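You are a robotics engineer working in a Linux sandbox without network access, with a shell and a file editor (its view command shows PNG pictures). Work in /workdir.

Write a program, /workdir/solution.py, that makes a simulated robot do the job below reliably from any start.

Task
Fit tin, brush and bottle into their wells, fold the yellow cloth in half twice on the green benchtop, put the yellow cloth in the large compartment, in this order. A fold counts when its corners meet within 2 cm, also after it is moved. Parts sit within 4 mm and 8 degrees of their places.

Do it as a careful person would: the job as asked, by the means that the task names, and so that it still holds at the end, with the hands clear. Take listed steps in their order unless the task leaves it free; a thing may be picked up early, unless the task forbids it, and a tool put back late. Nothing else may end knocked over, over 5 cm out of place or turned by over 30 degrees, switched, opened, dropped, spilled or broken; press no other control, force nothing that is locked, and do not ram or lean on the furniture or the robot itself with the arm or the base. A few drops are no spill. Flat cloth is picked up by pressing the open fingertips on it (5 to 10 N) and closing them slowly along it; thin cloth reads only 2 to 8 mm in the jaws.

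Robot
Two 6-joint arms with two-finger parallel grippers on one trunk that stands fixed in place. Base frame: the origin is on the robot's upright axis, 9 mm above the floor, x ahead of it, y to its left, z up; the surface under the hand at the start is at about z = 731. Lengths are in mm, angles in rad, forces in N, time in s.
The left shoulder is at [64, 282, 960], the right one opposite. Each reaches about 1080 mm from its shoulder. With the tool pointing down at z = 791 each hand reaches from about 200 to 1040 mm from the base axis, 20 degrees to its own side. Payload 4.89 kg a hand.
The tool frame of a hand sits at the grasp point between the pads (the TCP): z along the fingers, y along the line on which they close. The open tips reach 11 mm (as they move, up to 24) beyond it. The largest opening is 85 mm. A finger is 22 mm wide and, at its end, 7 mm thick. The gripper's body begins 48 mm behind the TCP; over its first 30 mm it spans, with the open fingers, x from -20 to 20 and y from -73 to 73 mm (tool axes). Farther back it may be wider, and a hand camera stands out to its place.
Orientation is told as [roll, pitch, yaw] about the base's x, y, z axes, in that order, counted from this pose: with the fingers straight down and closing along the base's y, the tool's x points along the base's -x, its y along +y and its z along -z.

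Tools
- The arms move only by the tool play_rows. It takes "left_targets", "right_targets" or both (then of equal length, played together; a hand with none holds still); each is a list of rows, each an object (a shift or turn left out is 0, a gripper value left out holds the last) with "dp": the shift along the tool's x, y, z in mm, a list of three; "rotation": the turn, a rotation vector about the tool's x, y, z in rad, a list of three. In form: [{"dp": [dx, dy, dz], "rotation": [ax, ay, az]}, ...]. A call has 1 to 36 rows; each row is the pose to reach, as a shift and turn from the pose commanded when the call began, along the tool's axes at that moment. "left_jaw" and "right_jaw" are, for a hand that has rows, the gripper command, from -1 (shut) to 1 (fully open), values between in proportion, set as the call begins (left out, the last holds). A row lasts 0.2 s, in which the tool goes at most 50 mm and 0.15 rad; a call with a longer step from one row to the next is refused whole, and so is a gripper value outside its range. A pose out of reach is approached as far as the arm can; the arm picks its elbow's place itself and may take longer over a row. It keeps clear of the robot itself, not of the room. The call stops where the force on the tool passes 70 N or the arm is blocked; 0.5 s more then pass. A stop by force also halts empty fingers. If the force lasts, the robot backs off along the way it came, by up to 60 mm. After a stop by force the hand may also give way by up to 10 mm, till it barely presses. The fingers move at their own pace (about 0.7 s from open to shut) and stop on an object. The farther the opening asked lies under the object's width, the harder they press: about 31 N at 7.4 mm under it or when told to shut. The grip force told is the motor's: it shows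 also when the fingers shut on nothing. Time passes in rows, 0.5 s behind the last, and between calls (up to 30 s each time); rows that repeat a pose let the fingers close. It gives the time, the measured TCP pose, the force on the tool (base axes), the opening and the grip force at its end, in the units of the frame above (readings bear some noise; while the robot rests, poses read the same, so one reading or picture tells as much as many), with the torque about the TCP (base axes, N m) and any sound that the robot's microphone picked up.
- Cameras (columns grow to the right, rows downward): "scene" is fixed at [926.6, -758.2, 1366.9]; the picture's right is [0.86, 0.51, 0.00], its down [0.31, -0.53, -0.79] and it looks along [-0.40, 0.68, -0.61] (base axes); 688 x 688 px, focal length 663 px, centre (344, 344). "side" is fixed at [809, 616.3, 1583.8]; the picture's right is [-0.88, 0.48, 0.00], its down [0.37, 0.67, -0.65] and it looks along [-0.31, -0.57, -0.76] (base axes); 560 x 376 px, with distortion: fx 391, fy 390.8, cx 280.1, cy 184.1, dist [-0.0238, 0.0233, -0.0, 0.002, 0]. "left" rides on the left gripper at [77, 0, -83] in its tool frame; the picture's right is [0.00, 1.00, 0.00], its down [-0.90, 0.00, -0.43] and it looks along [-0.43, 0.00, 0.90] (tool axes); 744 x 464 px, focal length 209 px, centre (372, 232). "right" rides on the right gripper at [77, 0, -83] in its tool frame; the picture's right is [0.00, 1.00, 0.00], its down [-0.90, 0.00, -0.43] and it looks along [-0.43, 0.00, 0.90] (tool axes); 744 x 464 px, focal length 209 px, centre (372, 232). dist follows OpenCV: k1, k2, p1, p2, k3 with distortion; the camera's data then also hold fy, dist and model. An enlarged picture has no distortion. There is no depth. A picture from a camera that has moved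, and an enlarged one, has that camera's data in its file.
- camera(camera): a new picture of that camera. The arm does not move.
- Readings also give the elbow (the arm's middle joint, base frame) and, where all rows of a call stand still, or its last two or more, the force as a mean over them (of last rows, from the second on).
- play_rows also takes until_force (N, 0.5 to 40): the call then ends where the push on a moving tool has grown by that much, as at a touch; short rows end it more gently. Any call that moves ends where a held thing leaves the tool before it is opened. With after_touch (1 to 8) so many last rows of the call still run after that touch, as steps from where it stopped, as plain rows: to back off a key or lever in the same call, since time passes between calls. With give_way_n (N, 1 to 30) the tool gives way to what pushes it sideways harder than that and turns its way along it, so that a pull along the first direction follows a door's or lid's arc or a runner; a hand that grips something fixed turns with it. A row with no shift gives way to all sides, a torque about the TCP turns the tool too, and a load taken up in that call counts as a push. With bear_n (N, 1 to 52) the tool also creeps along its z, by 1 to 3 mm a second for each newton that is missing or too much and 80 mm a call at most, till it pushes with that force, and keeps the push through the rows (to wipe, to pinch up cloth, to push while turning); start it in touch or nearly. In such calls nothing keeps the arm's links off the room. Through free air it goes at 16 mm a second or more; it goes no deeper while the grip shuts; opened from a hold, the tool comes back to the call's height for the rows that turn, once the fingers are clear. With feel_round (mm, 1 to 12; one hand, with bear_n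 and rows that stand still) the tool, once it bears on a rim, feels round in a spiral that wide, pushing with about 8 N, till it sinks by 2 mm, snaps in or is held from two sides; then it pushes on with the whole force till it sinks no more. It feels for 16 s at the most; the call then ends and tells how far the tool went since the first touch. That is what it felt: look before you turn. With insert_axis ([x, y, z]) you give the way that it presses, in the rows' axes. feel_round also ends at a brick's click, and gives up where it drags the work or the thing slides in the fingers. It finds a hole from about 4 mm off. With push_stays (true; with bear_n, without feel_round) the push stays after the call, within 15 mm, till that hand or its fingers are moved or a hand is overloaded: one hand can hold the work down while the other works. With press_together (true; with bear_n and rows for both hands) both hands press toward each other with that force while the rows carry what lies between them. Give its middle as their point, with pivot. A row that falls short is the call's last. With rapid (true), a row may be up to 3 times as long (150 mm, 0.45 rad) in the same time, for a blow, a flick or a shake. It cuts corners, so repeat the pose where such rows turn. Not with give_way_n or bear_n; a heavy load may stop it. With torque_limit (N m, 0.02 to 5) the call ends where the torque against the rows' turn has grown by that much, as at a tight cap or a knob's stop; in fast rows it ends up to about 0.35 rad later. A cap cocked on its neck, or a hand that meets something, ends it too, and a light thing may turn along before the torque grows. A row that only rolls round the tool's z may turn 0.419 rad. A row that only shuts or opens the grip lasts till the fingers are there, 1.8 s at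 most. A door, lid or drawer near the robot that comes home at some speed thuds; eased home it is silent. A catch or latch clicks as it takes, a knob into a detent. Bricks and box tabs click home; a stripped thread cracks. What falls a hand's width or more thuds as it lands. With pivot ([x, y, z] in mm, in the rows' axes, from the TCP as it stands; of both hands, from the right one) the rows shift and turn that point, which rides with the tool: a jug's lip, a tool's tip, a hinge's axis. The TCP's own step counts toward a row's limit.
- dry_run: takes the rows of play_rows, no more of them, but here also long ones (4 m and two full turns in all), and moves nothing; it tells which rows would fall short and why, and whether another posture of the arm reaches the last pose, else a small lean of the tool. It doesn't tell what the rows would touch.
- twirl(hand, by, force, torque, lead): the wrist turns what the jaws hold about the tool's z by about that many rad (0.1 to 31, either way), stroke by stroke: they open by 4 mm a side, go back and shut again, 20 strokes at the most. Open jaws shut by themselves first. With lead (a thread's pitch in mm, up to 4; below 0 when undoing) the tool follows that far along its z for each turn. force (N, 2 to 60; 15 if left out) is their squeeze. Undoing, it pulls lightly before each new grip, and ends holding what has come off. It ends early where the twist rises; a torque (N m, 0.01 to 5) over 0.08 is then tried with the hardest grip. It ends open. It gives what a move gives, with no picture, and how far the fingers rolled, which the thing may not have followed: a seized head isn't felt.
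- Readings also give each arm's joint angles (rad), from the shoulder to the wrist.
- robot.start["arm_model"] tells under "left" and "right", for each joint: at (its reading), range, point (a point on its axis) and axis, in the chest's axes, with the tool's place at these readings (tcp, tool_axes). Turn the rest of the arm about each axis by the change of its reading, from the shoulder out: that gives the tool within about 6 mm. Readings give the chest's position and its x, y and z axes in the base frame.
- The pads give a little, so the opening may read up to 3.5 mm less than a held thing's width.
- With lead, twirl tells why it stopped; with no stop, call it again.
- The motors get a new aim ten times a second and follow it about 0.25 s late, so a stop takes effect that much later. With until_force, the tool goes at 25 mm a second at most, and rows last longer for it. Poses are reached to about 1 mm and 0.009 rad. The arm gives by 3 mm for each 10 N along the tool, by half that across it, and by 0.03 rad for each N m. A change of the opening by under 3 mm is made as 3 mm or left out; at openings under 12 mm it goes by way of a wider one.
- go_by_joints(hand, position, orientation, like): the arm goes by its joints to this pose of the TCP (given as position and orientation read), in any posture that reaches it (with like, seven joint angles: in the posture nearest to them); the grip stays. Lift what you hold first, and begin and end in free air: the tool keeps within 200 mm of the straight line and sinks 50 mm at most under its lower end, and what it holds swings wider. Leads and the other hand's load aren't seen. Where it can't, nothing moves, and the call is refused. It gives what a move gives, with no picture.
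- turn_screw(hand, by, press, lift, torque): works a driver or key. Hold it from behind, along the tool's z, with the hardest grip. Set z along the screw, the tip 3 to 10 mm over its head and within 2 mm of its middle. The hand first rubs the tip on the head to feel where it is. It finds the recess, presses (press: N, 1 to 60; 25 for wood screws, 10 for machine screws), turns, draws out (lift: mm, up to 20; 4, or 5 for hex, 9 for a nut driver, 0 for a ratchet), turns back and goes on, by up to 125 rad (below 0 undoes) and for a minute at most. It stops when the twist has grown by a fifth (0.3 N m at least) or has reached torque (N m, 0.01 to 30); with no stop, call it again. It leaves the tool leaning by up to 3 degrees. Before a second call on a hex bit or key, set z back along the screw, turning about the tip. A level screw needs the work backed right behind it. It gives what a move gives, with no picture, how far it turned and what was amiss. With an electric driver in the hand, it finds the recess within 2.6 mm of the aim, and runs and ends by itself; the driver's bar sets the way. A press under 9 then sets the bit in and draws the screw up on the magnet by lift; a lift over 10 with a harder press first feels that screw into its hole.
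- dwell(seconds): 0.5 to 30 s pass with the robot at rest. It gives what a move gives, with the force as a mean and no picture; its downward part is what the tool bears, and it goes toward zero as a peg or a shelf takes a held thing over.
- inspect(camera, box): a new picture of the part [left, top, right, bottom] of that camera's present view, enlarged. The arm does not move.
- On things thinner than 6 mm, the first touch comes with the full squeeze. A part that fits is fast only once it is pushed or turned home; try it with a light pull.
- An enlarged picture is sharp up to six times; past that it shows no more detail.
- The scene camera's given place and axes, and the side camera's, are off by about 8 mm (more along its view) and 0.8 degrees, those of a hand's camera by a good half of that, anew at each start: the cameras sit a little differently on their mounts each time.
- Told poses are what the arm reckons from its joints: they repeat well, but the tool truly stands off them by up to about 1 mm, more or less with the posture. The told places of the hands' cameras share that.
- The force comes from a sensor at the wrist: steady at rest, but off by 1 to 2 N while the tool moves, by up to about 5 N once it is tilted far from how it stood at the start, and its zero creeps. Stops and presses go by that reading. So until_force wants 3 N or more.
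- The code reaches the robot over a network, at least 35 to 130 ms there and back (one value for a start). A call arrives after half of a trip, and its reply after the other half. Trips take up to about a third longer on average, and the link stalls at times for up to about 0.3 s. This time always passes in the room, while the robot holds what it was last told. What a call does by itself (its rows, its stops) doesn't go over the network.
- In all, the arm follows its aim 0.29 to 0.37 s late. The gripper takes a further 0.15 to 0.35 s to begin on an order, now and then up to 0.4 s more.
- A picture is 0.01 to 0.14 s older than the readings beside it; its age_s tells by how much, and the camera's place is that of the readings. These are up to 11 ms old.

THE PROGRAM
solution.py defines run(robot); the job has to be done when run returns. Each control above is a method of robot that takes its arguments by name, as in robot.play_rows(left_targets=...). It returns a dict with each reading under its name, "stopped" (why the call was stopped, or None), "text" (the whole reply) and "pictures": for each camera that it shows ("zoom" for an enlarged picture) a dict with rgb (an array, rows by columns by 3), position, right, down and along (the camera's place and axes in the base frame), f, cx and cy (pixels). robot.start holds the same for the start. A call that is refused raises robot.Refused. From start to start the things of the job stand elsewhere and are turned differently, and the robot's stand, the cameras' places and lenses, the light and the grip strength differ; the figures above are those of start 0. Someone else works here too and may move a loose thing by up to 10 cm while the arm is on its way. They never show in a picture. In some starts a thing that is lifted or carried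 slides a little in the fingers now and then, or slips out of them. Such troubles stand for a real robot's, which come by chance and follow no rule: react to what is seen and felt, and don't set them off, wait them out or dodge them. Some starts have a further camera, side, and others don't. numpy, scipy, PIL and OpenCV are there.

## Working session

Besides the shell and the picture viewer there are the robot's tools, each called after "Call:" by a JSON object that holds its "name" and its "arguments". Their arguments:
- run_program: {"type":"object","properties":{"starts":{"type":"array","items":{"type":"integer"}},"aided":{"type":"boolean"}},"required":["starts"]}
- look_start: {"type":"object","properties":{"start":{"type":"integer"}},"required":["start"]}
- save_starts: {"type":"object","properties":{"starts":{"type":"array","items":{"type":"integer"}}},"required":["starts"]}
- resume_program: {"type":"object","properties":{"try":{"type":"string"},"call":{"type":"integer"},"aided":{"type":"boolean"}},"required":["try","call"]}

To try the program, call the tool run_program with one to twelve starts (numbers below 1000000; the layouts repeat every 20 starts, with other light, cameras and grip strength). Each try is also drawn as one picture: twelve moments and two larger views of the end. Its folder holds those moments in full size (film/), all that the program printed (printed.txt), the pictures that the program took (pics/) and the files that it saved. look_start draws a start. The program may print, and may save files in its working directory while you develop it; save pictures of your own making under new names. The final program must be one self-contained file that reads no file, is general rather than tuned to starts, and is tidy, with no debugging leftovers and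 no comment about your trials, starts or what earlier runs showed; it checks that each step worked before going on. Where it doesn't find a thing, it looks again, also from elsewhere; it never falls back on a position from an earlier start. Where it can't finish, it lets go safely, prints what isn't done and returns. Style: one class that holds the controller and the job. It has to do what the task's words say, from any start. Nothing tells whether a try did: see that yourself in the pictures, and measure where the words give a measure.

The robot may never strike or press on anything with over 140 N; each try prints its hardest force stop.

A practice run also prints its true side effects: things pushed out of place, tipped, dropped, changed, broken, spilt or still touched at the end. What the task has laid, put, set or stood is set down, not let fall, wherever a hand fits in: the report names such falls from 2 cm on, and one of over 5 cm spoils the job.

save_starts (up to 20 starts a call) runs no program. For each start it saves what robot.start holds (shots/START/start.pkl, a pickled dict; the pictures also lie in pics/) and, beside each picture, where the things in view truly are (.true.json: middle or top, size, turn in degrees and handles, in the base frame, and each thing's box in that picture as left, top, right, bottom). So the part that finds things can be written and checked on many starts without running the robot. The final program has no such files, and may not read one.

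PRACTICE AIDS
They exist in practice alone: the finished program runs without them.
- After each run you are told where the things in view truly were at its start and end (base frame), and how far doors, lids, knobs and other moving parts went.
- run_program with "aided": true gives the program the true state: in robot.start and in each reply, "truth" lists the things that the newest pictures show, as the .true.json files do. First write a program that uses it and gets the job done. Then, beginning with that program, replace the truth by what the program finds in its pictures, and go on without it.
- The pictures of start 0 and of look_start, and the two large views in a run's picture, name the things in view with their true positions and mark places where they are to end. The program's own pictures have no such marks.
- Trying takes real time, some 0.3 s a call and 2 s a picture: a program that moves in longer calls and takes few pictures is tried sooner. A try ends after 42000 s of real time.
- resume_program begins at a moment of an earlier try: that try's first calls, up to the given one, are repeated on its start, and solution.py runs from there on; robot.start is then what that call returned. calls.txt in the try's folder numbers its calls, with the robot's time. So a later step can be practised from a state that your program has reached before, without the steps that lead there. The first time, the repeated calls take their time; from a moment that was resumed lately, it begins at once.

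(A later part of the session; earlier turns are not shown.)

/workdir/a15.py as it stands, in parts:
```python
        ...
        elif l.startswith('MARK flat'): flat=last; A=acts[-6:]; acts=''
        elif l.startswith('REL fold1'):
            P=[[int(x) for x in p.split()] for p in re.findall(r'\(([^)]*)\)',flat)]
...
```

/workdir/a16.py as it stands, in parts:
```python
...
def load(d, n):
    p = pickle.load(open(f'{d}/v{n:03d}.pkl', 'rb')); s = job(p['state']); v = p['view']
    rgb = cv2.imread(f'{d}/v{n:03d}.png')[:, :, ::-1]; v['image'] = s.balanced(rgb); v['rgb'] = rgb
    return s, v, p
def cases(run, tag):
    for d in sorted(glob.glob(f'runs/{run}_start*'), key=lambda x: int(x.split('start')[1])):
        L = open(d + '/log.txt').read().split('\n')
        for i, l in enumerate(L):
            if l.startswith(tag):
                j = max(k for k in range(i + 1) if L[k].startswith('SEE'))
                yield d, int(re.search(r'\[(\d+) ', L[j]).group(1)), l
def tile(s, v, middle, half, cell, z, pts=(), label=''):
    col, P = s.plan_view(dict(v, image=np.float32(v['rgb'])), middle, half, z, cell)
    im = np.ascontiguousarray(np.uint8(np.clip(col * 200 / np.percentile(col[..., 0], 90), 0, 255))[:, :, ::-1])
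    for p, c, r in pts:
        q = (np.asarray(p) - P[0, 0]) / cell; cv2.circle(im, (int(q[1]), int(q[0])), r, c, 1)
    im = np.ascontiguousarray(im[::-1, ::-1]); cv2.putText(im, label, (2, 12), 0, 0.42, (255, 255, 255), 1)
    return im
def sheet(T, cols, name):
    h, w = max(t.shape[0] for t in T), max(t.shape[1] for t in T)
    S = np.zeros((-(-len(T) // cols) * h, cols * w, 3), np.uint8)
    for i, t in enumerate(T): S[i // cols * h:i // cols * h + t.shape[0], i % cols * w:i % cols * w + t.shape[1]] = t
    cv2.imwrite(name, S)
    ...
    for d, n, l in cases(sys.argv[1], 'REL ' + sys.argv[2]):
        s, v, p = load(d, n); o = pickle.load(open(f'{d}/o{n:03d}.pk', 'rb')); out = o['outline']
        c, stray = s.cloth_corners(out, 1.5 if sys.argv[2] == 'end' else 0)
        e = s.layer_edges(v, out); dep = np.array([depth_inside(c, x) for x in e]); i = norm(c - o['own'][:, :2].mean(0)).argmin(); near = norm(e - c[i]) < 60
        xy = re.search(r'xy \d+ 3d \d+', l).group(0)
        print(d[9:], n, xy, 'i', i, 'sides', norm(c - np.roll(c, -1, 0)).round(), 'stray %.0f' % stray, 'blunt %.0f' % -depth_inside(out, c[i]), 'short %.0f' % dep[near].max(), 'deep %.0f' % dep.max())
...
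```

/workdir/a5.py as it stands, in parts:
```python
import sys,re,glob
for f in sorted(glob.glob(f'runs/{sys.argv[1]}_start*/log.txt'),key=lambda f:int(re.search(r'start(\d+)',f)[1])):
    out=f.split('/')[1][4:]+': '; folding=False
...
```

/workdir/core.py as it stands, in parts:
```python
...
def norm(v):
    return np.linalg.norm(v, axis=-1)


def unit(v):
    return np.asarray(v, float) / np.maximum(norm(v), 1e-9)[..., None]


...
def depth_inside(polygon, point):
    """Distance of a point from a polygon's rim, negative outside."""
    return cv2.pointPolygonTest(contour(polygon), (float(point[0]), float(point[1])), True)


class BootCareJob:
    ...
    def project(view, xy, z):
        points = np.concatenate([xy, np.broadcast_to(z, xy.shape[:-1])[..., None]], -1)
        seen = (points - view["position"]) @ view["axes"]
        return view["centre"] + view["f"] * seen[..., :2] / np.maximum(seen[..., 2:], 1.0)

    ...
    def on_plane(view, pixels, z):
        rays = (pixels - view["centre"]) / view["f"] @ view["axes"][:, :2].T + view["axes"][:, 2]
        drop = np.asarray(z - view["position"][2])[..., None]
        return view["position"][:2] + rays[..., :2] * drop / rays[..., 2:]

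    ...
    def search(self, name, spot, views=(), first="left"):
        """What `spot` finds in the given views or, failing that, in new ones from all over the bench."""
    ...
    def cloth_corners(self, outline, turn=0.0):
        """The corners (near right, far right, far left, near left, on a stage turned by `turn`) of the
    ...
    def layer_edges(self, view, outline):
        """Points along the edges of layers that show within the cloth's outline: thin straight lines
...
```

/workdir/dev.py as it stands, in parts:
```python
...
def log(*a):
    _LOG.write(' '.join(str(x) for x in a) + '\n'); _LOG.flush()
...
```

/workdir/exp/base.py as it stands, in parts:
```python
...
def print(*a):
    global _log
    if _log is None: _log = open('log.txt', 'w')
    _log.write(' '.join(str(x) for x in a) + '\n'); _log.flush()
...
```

View /workdir/view/m.jpg

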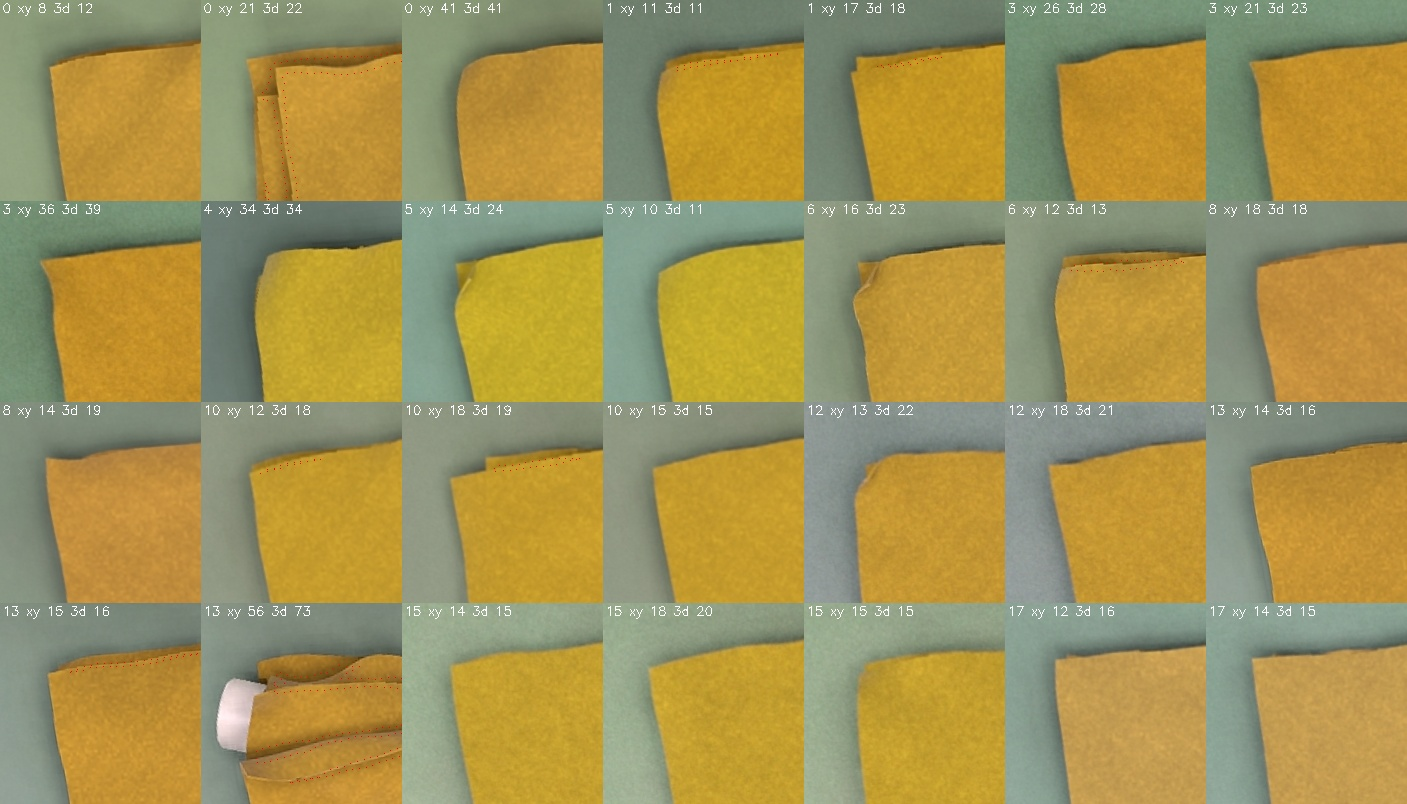

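```bash
cd /workdir && cat > a17.py <<'EOF'
from a16 import *
T = []
for d in sorted(glob.glob(f'runs/{sys.argv[1]}_start*'), key=lambda x: int(x.split('start')[1])):
    L = open(d + '/log.txt').read().split('\n')
    for i, l in enumerate(L):
        if l.startswith('REL fold1'):
            n = int(re.search(r'\[(\d+) ', next(x for x in L[i:] if x.startswith('SEE'))).group(1))
            s, v, p = load(d, n); o = pickle.load(open(f'{d}/o{n:03d}.pk', 'rb')); out = o['outline']
            c, stray = s.cloth_corners(out); e = s.layer_edges(v, out); dep = np.array([depth_inside(c, x) for x in e])
            xy = next((re.search(r'xy \d+ 3d \d+', x).group(0) for x in L[i:] if x.startswith('REL seen2')), '')
            k = int(sys.argv[2])
            print(d[9:], n, xy, l[10:l.find('base')], 'sides', norm(c - np.roll(c, -1, 0)).round(), 'blunt', [round(-depth_inside(out, c[i])) for i in (2, 3)], 'short', [round(dep[norm(e - c[i]) < 60].max()) for i in (2, 3)])
            own = o['own']; pts = [(s.on_plane(v, s.project(v, t[:2], t[2]), s.bench_z + 3), (255, 0, 0), 3) for t in own]
            T.append(tile(s, v, c[k] - 25 * unit(c[k] - c.mean(0)), 45, 0.45, s.bench_z + 3, pts, d[14:] + ' ' + xy))
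sheet(T, 7, 'view/m.jpg')
EOF
python3 a17.py 102 2
```

```text
start0 178 xy 8 3d 12 (0 0 2) (-7 -2 15) (4 1 14) (0 0 1)  sides [322. 159. 316. 156.] blunt [2, 6] short [1, 4]
start0 305 xy 21 3d 22 (0 0 0) (10 17 0) (12 19 0) (0 0 0)  sides [319. 161. 326. 148.] blunt [5, 16] short [4, 16]
start0 705 xy 41 3d 41 (0 0 0) (29 0 0) (4 2 8) (0 0 9)  sides [311. 151. 320. 161.] blunt [15, 4] short [11, 4]
start1 164 xy 11 3d 11 (0 0 1) (-5 2 4) (-3 -4 12) (0 0 11)  sides [315. 158. 319. 155.] blunt [4, 3] short [7, 2]
start1 302 xy 17 3d 18 (0 0 1) (-5 -1 15) (-1 5 3) (0 0 1)  sides [321. 159. 316. 156.] blunt [4, 0] short [2, 1]
start3 123 xy 26 3d 28 (0 0 10) (12 9 12) (7 -1 17) (0 0 1)  sides [319. 159. 320. 156.] blunt [2, 3] short [2, 2]
start3 270 xy 21 3d 23 (0 0 1) (11 3 3) (15 -2 19) (0 0 4)  sides [319. 158. 322. 157.] blunt [2, 3] short [1, 6]
start3 414 xy 36 3d 39 (0 0 0) (16 14 4) (7 -3 15) (0 0 6)  sides [318. 158. 318. 155.] blunt [5, 1] short [3, 1]
start4 428 xy 34 3d 34 (0 0 17) (-1 12 12) (8 2 12) (0 0 13)  sides [319. 159. 319. 155.] blunt [6, 2] short [4, 7]
start5 145 xy 14 3d 24 (0 0 1) (0 0 12) (-2 13 21) (0 0 1)  sides [322. 159. 317. 155.] blunt [0, 3] short [1, 3]
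start5 352 xy 10 3d 11 (0 0 2) (0 -1 21) (10 -5 22) (0 0 4)  sides [321. 159. 320. 156.] blunt [3, 4] short [2, 6]
start6 179 xy 16 3d 23 (0 0 3) (-2 4 4) (-12 15 2) (0 0 1)  sides [319. 160. 317. 156.] blunt [3, 6] short [1, 3]
start6 324 xy 12 3d 13 (0 0 1) (-7 -10 21) (2 1 13) (0 0 10)  sides [321. 157. 316. 156.] blunt [5, 4] short [4, 3]
start8 111 xy 18 3d 18 (0 0 1) (0 -3 15) (8 5 19) (0 0 1)  sides [321. 159. 318. 157.] blunt [3, 1] short [2, 1]
start8 315 xy 14 3d 19 (0 0 5) (-3 -5 23) (21 -2 23) (0 0 3)  sides [320. 159. 322. 155.] blunt [3, 4] short [2, 12]
start10 179 xy 12 3d 18 (0 0 1) (-4 1 17) (-4 4 14) (0 0 1)  sides [322. 160. 321. 155.] blunt [3, 1] short [2, 1]
start10 301 xy 18 3d 19 (0 0 8) (-2 2 9) (2 -7 3) (0 0 1)  sides [316. 160. 312. 149.] blunt [3, 3] short [3, 8]
start10 455 xy 15 3d 15 (0 0 9) (6 2 11) (5 0 6) (0 0 6)  sides [324. 161. 317. 155.] blunt [3, 3] short [2, 2]
start12 120 xy 13 3d 22 (0 0 1) (-5 0 16) (-11 10 14) (0 0 1)  sides [321. 159. 319. 154.] blunt [1, 3] short [1, 3]
start12 304 xy 18 3d 21 (0 0 6) (-6 5 13) (14 -7 23) (0 0 2)  sides [323. 159. 317. 156.] blunt [1, 3] short [1, 2]
start13 105 xy 14 3d 16 (0 0 1) (-4 0 6) (3 4 5) (0 0 1)  sides [323. 159. 315. 157.] blunt [4, 3] short [3, 2]
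start13 219 xy 15 3d 16 (0 0 1) (-5 -3 10) (-1 0 10) (0 0 1)  sides [323. 157. 319. 157.] blunt [5, 2] short [3, 1]
start13 336 xy 56 3d 73 (0 0 3) (-13 -9 19) (-2 3 2) (0 0 1)  sides [318. 158. 314. 159.] blunt [1, 4] short [10, 3]
start15 123 xy 14 3d 15 (0 0 9) (1 1 13) (6 0 12) (0 0 1)  sides [320. 159. 317. 157.] blunt [2, 4] short [1, 3]
start15 246 xy 18 3d 20 (0 0 11) (1 3 15) (5 1 15) (0 0 1)  sides [323. 160. 315. 155.] blunt [3, 1] short [2, 1]
start15 431 xy 15 3d 15 (0 0 1) (-4 -8 20) (3 1 9) (0 0 10)  sides [322. 158. 314. 155.] blunt [4, 0] short [3, 1]
start17 198 xy 12 3d 16 (0 0 6) (6 5 10) (2 2 2) (0 0 1)  sides [322. 156. 321. 158.] blunt [1, 5] short [2, 4]
start17 342 xy 14 3d 15 (0 0 11) (-6 0 25) (4 2 1) (0 0 1)  sides [318. 156. 319. 158.] blunt [2, 5] short [1, 3]
```

View /workdir/view/m.jpg

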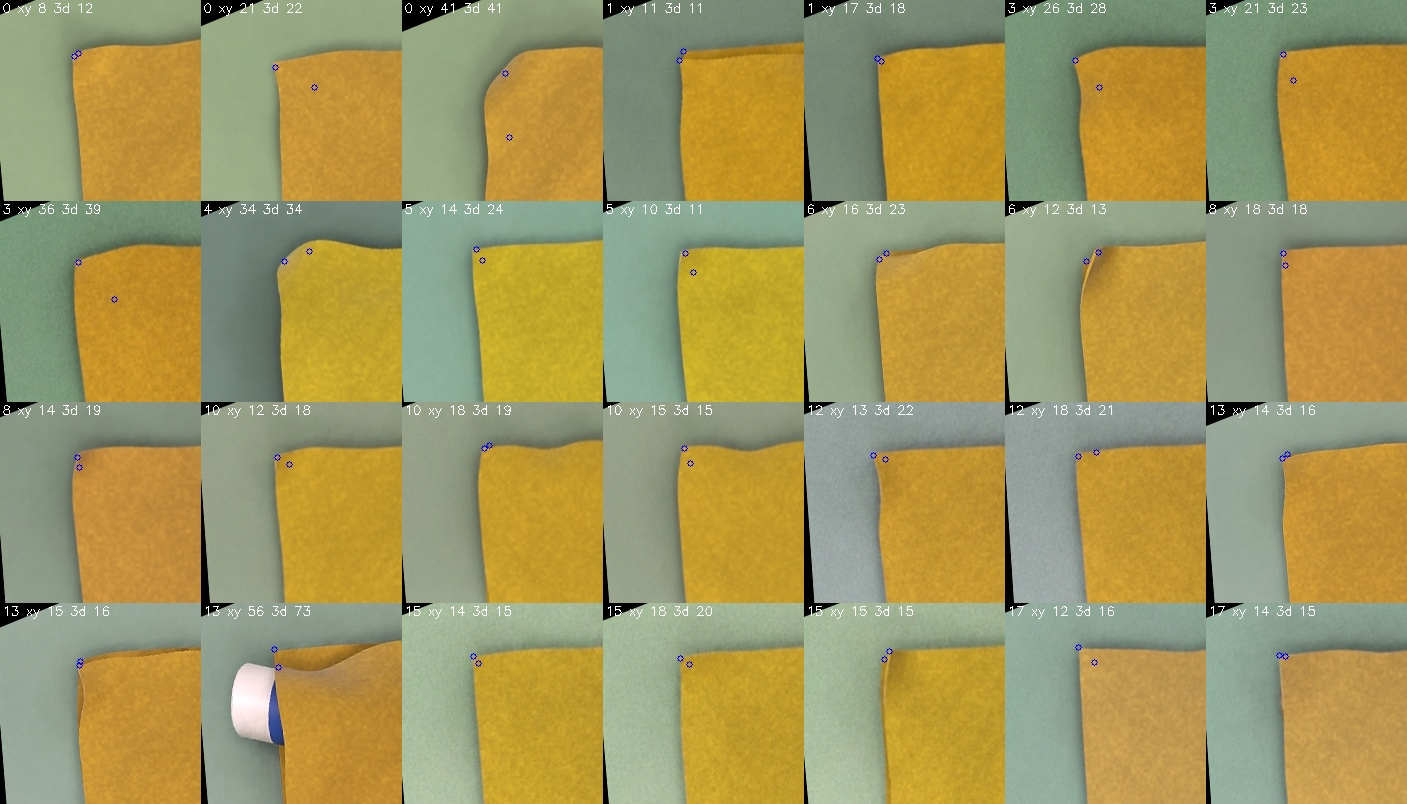

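```bash
cd /workdir && python3 a16.py 102 end; grep -h INBOX runs/102_*/log.txt | head -30
```

```text
start0 206 xy 9 3d 15 i 2 sides [150. 161. 165. 157.] stray 8 blunt 5 short 10 deep 27
start0 333 xy 32 3d 34 i 2 sides [155. 172. 176. 172.] stray 15 blunt 6 short 29 deep 30
start0 733 xy 36 3d 36 i 2 sides [160. 155. 165. 161.] stray 5 blunt 5 short 3 deep 3
start1 192 xy 8 3d 8 i 2 sides [160. 165. 163. 159.] stray 6 blunt 6 short 10 deep 10
start1 330 xy 13 3d 13 i 2 sides [166. 104. 169. 159.] stray 6 blunt 3 short 8 deep 8
start3 151 xy 10 3d 13 i 2 sides [162. 166. 164. 158.] stray 11 blunt 3 short 2 deep 8
start3 298 xy 10 3d 12 i 2 sides [158. 167. 163. 150.] stray 11 blunt 3 short 2 deep 7
start3 442 xy 9 3d 12 i 2 sides [157. 163. 167. 149.] stray 7 blunt 4 short 3 deep 10
start4 455 xy 4 3d 7 i 2 sides [160. 161. 146. 158.] stray 5 blunt 5 short 8 deep 12
start5 172 xy 21 3d 30 i 2 sides [151. 165. 166. 156.] stray 6 blunt 4 short 17 deep 34
start5 379 xy 7 3d 8 i 2 sides [173. 111. 165. 160.] stray 4 blunt 3 short 2 deep 2
start6 206 xy 21 3d 27 i 2 sides [151. 168. 165. 154.] stray 5 blunt 5 short 21 deep 23
start6 351 xy 8 3d 11 i 2 sides [154. 163. 164. 156.] stray 4 blunt 4 short 11 deep 13
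start8 139 xy 13 3d 13 i 2 sides [152. 148. 169. 158.] stray 9 blunt 6 short 8 deep 9
start8 343 xy 7 3d 14 i 2 sides [159. 163. 165. 154.] stray 6 blunt 4 short 7 deep 7
start10 207 xy 9 3d 14 i 2 sides [149. 170. 172. 150.] stray 8 blunt 6 short 13 deep 13
start10 329 xy 18 3d 20 i 2 sides [160. 162. 170. 164.] stray 11 blunt 11 short 12 deep 12
start10 483 xy 10 3d 12 i 2 sides [158. 164. 164. 150.] stray 7 blunt 4 short 3 deep 6
start12 148 xy 19 3d 28 i 2 sides [151. 160. 171. 152.] stray 7 blunt 7 short 15 deep 15
start12 332 xy 12 3d 16 i 2 sides [156. 157. 172. 140.] stray 10 blunt 6 short 8 deep 8
start13 133 xy 5 3d 10 i 2 sides [149. 167. 168. 156.] stray 7 blunt 7 short 5 deep 12
start13 247 xy 10 3d 13 i 2 sides [150. 162. 170. 147.] stray 10 blunt 8 short 12 deep 12
start13 377 xy 31 3d 31 i 2 sides [171. 169. 171. 157.] stray 12 blunt 2 short 40 deep 46
start15 151 xy 13 3d 14 i 2 sides [137. 167. 173. 158.] stray 11 blunt 10 short 7 deep 10
start15 275 xy 9 3d 12 i 2 sides [158. 170. 168. 147.] stray 13 blunt 7 short 5 deep 10
start15 459 xy 9 3d 10 i 2 sides [152. 167. 170. 157.] stray 6 blunt 5 short 11 deep 11
start17 226 xy 8 3d 17 i 2 sides [158. 166. 169. 148.] stray 8 blunt 4 short 3 deep 5
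start17 370 xy 11 3d 13 i 2 sides [161. 163. 169. 158.] stray 4 blunt 4 short 3 deep 3
INBOX (87 -84 0) (82 66 0) (-80 67 0) (-69 -98 0)
INBOX (84 -81 0) (91 74 0) (-80 91 0) (-88 -85 0)
INBOX (83 -76 0) (78 83 0) (-77 89 0) (-78 -76 0)
INBOX (75 -86 0) (88 74 0) (-75 93 0) (-84 -70 0)
INBOX (94 -76 0) (34 79 0) (-71 80 0) (-65 -88 0)
INBOX (81 -79 0) (82 70 0) (-88 70 0) (-68 -101 0)
INBOX (83 -80 0) (87 80 0) (-75 97 0) (-81 -73 0)
INBOX (90 -73 0) (55 82 0) (-104 43 0) (-55 -114 0)
INBOX (78 -98 0) (86 53 0) (-73 74 0) (-74 -97 0)
INBOX (77 -79 0) (67 77 0) (-89 64 0) (-60 -105 0)
INBOX (84 -83 0) (81 66 0) (-86 70 0) (-71 -97 0)
INBOX (81 -76 0) (65 73 0) (-96 61 0) (-63 -106 0)
INBOX (74 -80 0) (102 88 0) (-65 109 0) (-82 -61 0)
INBOX (91 -80 0) (92 57 0) (-71 90 0) (-67 -84 0)
INBOX (82 -75 0) (93 82 0) (-77 82 0) (-65 -86 0)
INBOX (88 -83 0) (89 69 0) (-78 75 0) (-68 -95 0)
INBOX (80 -79 0) (75 78 0) (-90 64 0) (-66 -104 0)
INBOX (79 -78 0) (79 83 0) (-83 83 0) (-78 -86 0)
INBOX (84 -84 0) (93 78 0) (-73 78 0) (-74 -85 0)
INBOX (81 -76 0) (78 82 0) (-88 70 0) (-68 -92 0)
INBOX (83 -78 0) (80 79 0) (-83 73 0) (-65 -92 0)
INBOX (79 -92 0) (82 68 0) (-79 73 0) (-78 -74 0)
INBOX (83 -85 0) (87 66 0) (-77 73 0) (-73 -93 0)
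INBOX (97 -81 0) (38 82 0) (-73 74 0) (-62 -92 0)
INBOX (86 -86 0) (91 65 0) (-77 74 0) (-67 -91 0)
INBOX (85 -85 0) (87 69 0) (-75 76 0) (-70 -88 0)
INBOX (91 -78 0) (82 74 0) (-65 89 0) (-68 -80 0)
INBOX (86 -82 0) (71 76 0) (-91 56 0) (-66 -107 0)
```

View /workdir/view/m.jpg

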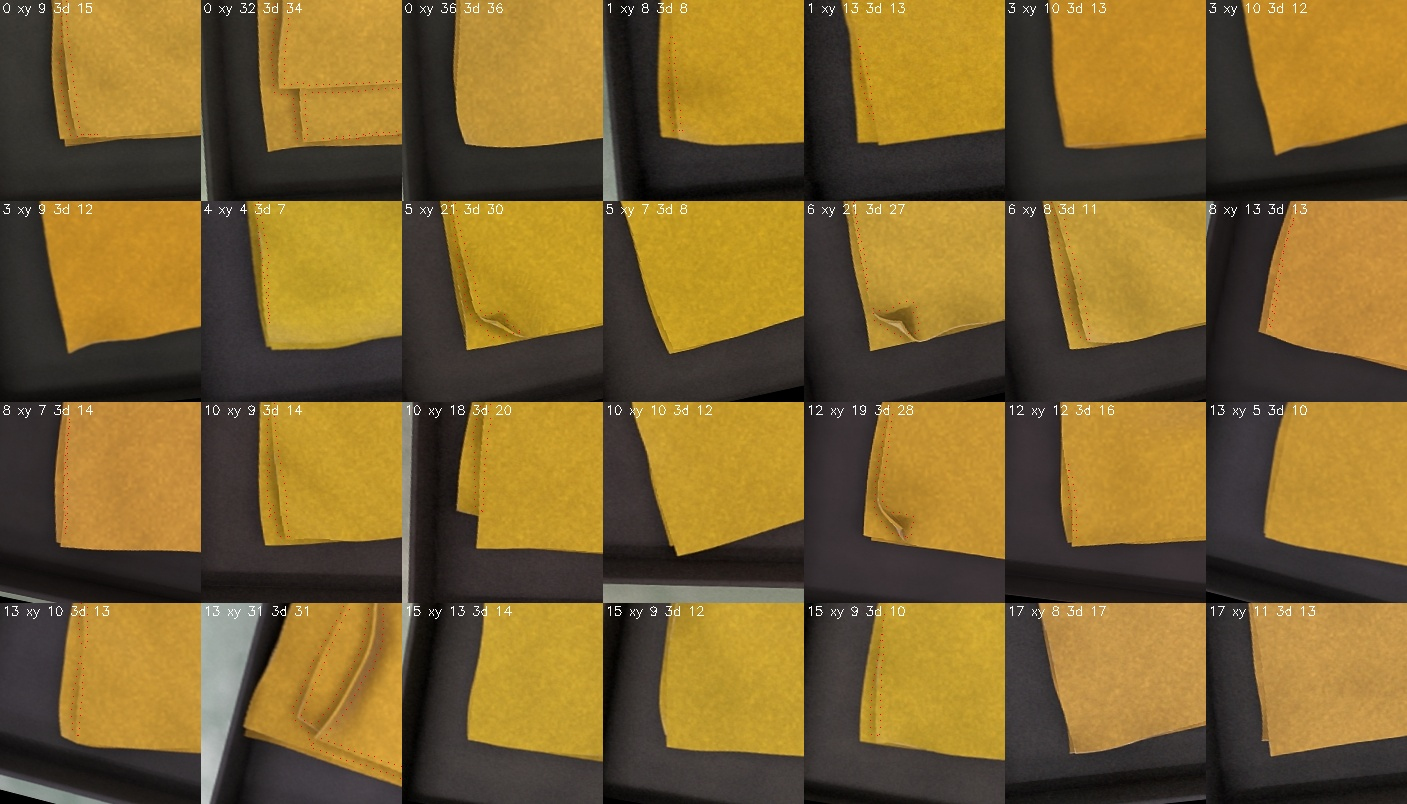

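```bash
cd /workdir && cat > a18.py <<'EOF'
from a16 import *
T = []
for d, n, l in cases(sys.argv[1], 'REL ' + sys.argv[2]):
    s, v, p = load(d, n); o = pickle.load(open(f'{d}/o{n:03d}.pk', 'rb')); out = o['outline']
    T.append(tile(s, v, out.mean(0), 125, 1.25, s.bench_z + 3, [], d[14:] + ' ' + re.search(r'xy \d+ 3d \d+', l).group(0) + ' %.2f' % o['open']))
sheet(T, 7, 'view/m.jpg')
EOF
python3 a18.py 102 end
```

```text
(no output)
```

View /workdir/view/m.jpg

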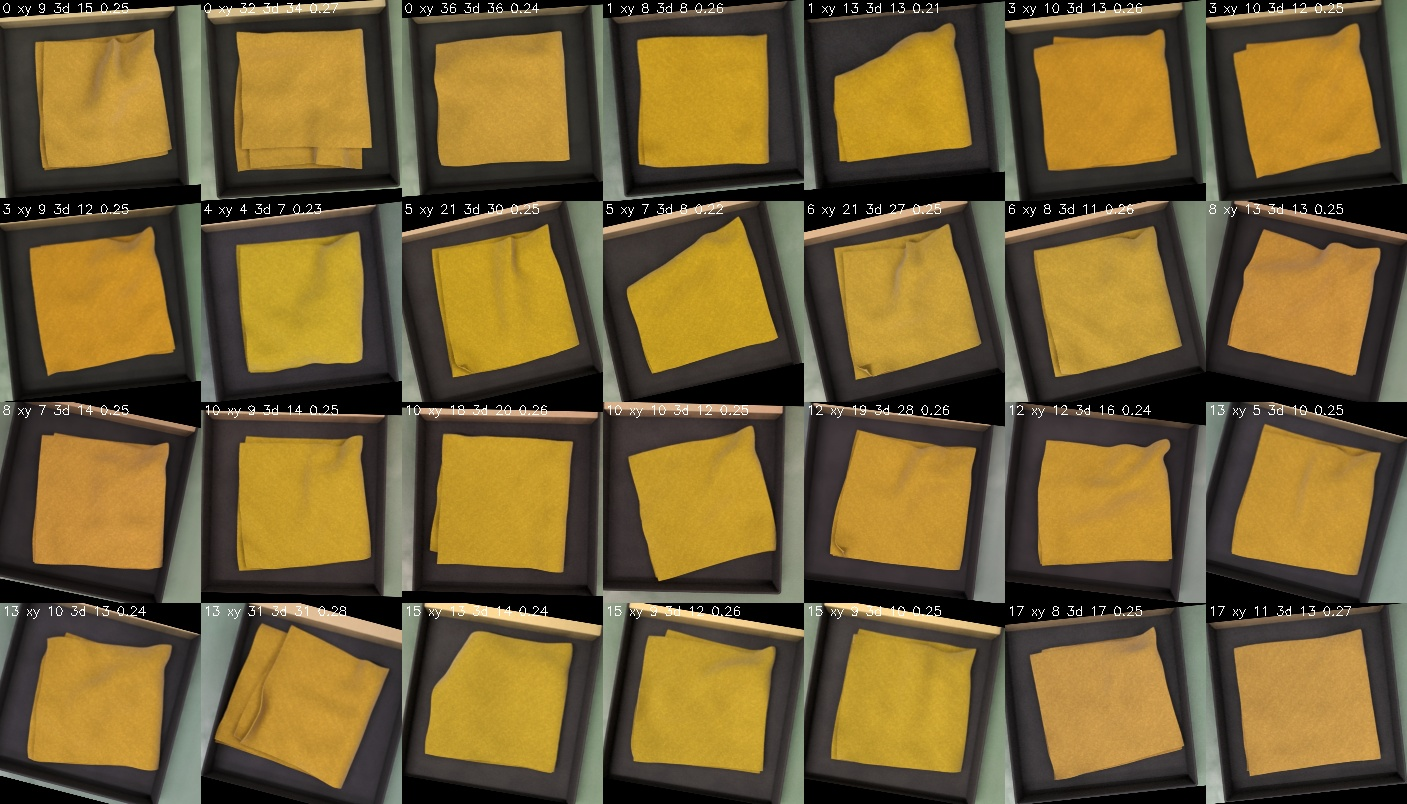

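```bash
cd /workdir && cat > a19.py <<'EOF'
from a16 import *
T = []
for d in sys.argv[1:]:
    d, a, b = d.split(':'); d = 'runs/' + d
    L = open(d + '/log.txt').read().split('\n')
    for i, l in enumerate(L):
        if l.startswith('SEE'):
            n = int(re.search(r'\[(\d+) ', l).group(1))
            if not int(a) <= n <= int(b): continue
            s, v, p = load(d, n); o = pickle.load(open(f'{d}/o{n:03d}.pk', 'rb')); out = o['outline']
            nxt = [x.strip() for x in L[i + 1:i + 2]][0]
            T.append(tile(s, v, out.mean(0), 230, 2.0, s.bench_z + 3, [(t[:2], c, 4) for t, c in zip(o['own'], ((0, 0, 255), (0, 160, 0), (255, 0, 0), (255, 0, 255)))], f'{n} ' + nxt.replace("'", '').replace('pinch', '')[:18]))
sheet(T, 6, 'view/m.jpg')
EOF
python3 a19.py 102_start4:0:410; grep -vE "TEXT|STOP" runs/102_start4/log.txt | cut -c1-150 | sed -n 4,50p
```

```text
  pinch ['l0:14', 'r2:56'] [0.0, 3.5]
SEE [54 136s] (-68 344 1) (-71 224 0) (27 138 0) (-126 227 0) open 0.19 quad [150. 262. 251.  33.] stray 37 [ 5.  8. 12. 37.]
  pinch ['l3:48'] [2.5]
  trail
SEE [67 169s] (-145 137 5) (-141 10 0) (-68 -28 0) (-261 -93 0) open 0.24 quad [219.  25. 248. 363.] stray 51 
  pinch ['l0:4', 'r3:1'] [1.5, 2.5]
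  lay_out True 260.0
SEE [83 216s] (-297 126 0) (-5 166 1) (-4 -148 2) (-305 -114 0) open 0.89 quad [307. 311. 304. 271.] stray 16 [13.  3. 12. -1.]
  pinch ['l1:1', 'r2:1'] [2.5, 0.0]
SEE [95 247s] (-288 125 0) (-10 161 0) (0 -136 5) (-301 -116 0) open 0.89 quad [310. 317. 298. 272.] stray 20 [12.  9. 20. -2.]
  pinch ['l3:3', 'r2:1'] [2.5, 1.5]
  lay_out True 276.0
SEE [112 294s] (-51 180 0) (-28 -124 6) (-301 -128 1) (-292 177 0) open 0.92 quad [295. 313. 284. 310.] stray 11 [ 2.  6.  3. 11.]
  pinch ['l0:31', 'r1:14'] [2.5, 2.5]
  lay_out True 274.0
SEE [129 343s] (-268 171 8) (-264 -131 2) (-11 -130 0) (-28 175 14) open 0.89 quad [284. 313. 280. 315.] stray 7 [3. 4. 7. 4.]
  pinch ['l3:5', 'r2:2'] [2.8, 4.5]
  lay_out True 276.0
SEE [146 397s] (-34 188 0) (-31 -122 3) (-305 -126 7) (-294 173 5) open 0.92 quad [296. 314. 290. 315.] stray 19 [ 3.  5.  4. 19.]
  pinch ['l0:16', 'r1:15'] [2.0, 2.8]
  lay_out True 272.0
SEE [163 446s] (-266 165 7) (-266 -135 2) (-14 -148 0) (-22 149 17) open 0.9 quad [286. 315. 279. 316.] stray 16 [ 5.  4. 16.  5.]
  pinch ['l3:7', 'r2:1'] [2.8, 2.0]
  lay_out True 267.0
SEE [180 495s] (-38 187 0) (-35 -124 2) (-305 -122 16) (-299 165 7) open 0.91 quad [296. 318. 288. 310.] stray 22 [ 3.  7.  3. 22.]
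  pinch ['l0:12', 'r1:15'] [2.0, 2.8]
  lay_out True 283.0
SEE [197 544s] (-296 166 18) (-277 -127 3) (-14 -154 0) (-23 142 17) open 0.94 quad [309. 316. 295. 316.] stray 27 [27.  3. 18.  1.]
  iron
  iron
SEE [224 597s] (-309 155 18) (-312 -152 14) (-31 -171 0) (-19 140 13) open 0.96 quad [315. 320. 300. 310.] stray 15 [15.  3.  5.  1.]
  iron
SEE [239 623s] (-309 155 18) (-337 -157 16) (-35 -175 0) (-20 135 14) open 0.97 quad [317. 319. 296. 316.] stray 7 [7. 2. 5. 1.]
  pinch ['l3:4', 'r2:2'] [1.5, 2.0]
  lay_out True 282.0
SEE [256 672s] (-18 163 0) (-26 -153 3) (-301 -134 11) (-297 171 0) open 0.93 quad [293. 314. 296. 317.] stray 6 [6. 1. 2. 4.]
  pinch ['l0:15', 'r1:15'] [2.0, 2.8]
  lay_out True 278.0
SEE [273 720s] (-296 174 15) (-284 -128 8) (-7 -133 0) (-6 175 7) open 0.96 quad [299. 316. 306. 315.] stray 10 [ 7.  5.  3. 10.]
  iron
  iron
SEE [302 784s] (-322 170 15) (-313 -141 17) (-18 -139 0) (-17 170 7) open 0.95 quad [311. 318. 311. 314.] stray 8 [8. 5. 2. 1.]
  pinch ['l3:2', 'r2:2'] [1.5, 2.0]
  lay_out True 282.0
REOPEN
SEE [319 833s] (-16 167 0) (-21 -149 2) (-302 -136 7) (-290 172 1) open 0.95 quad [296. 314. 296. 316.] stray 8 [4. 1. 1. 8.]
  pinch [None] [2.5]
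```

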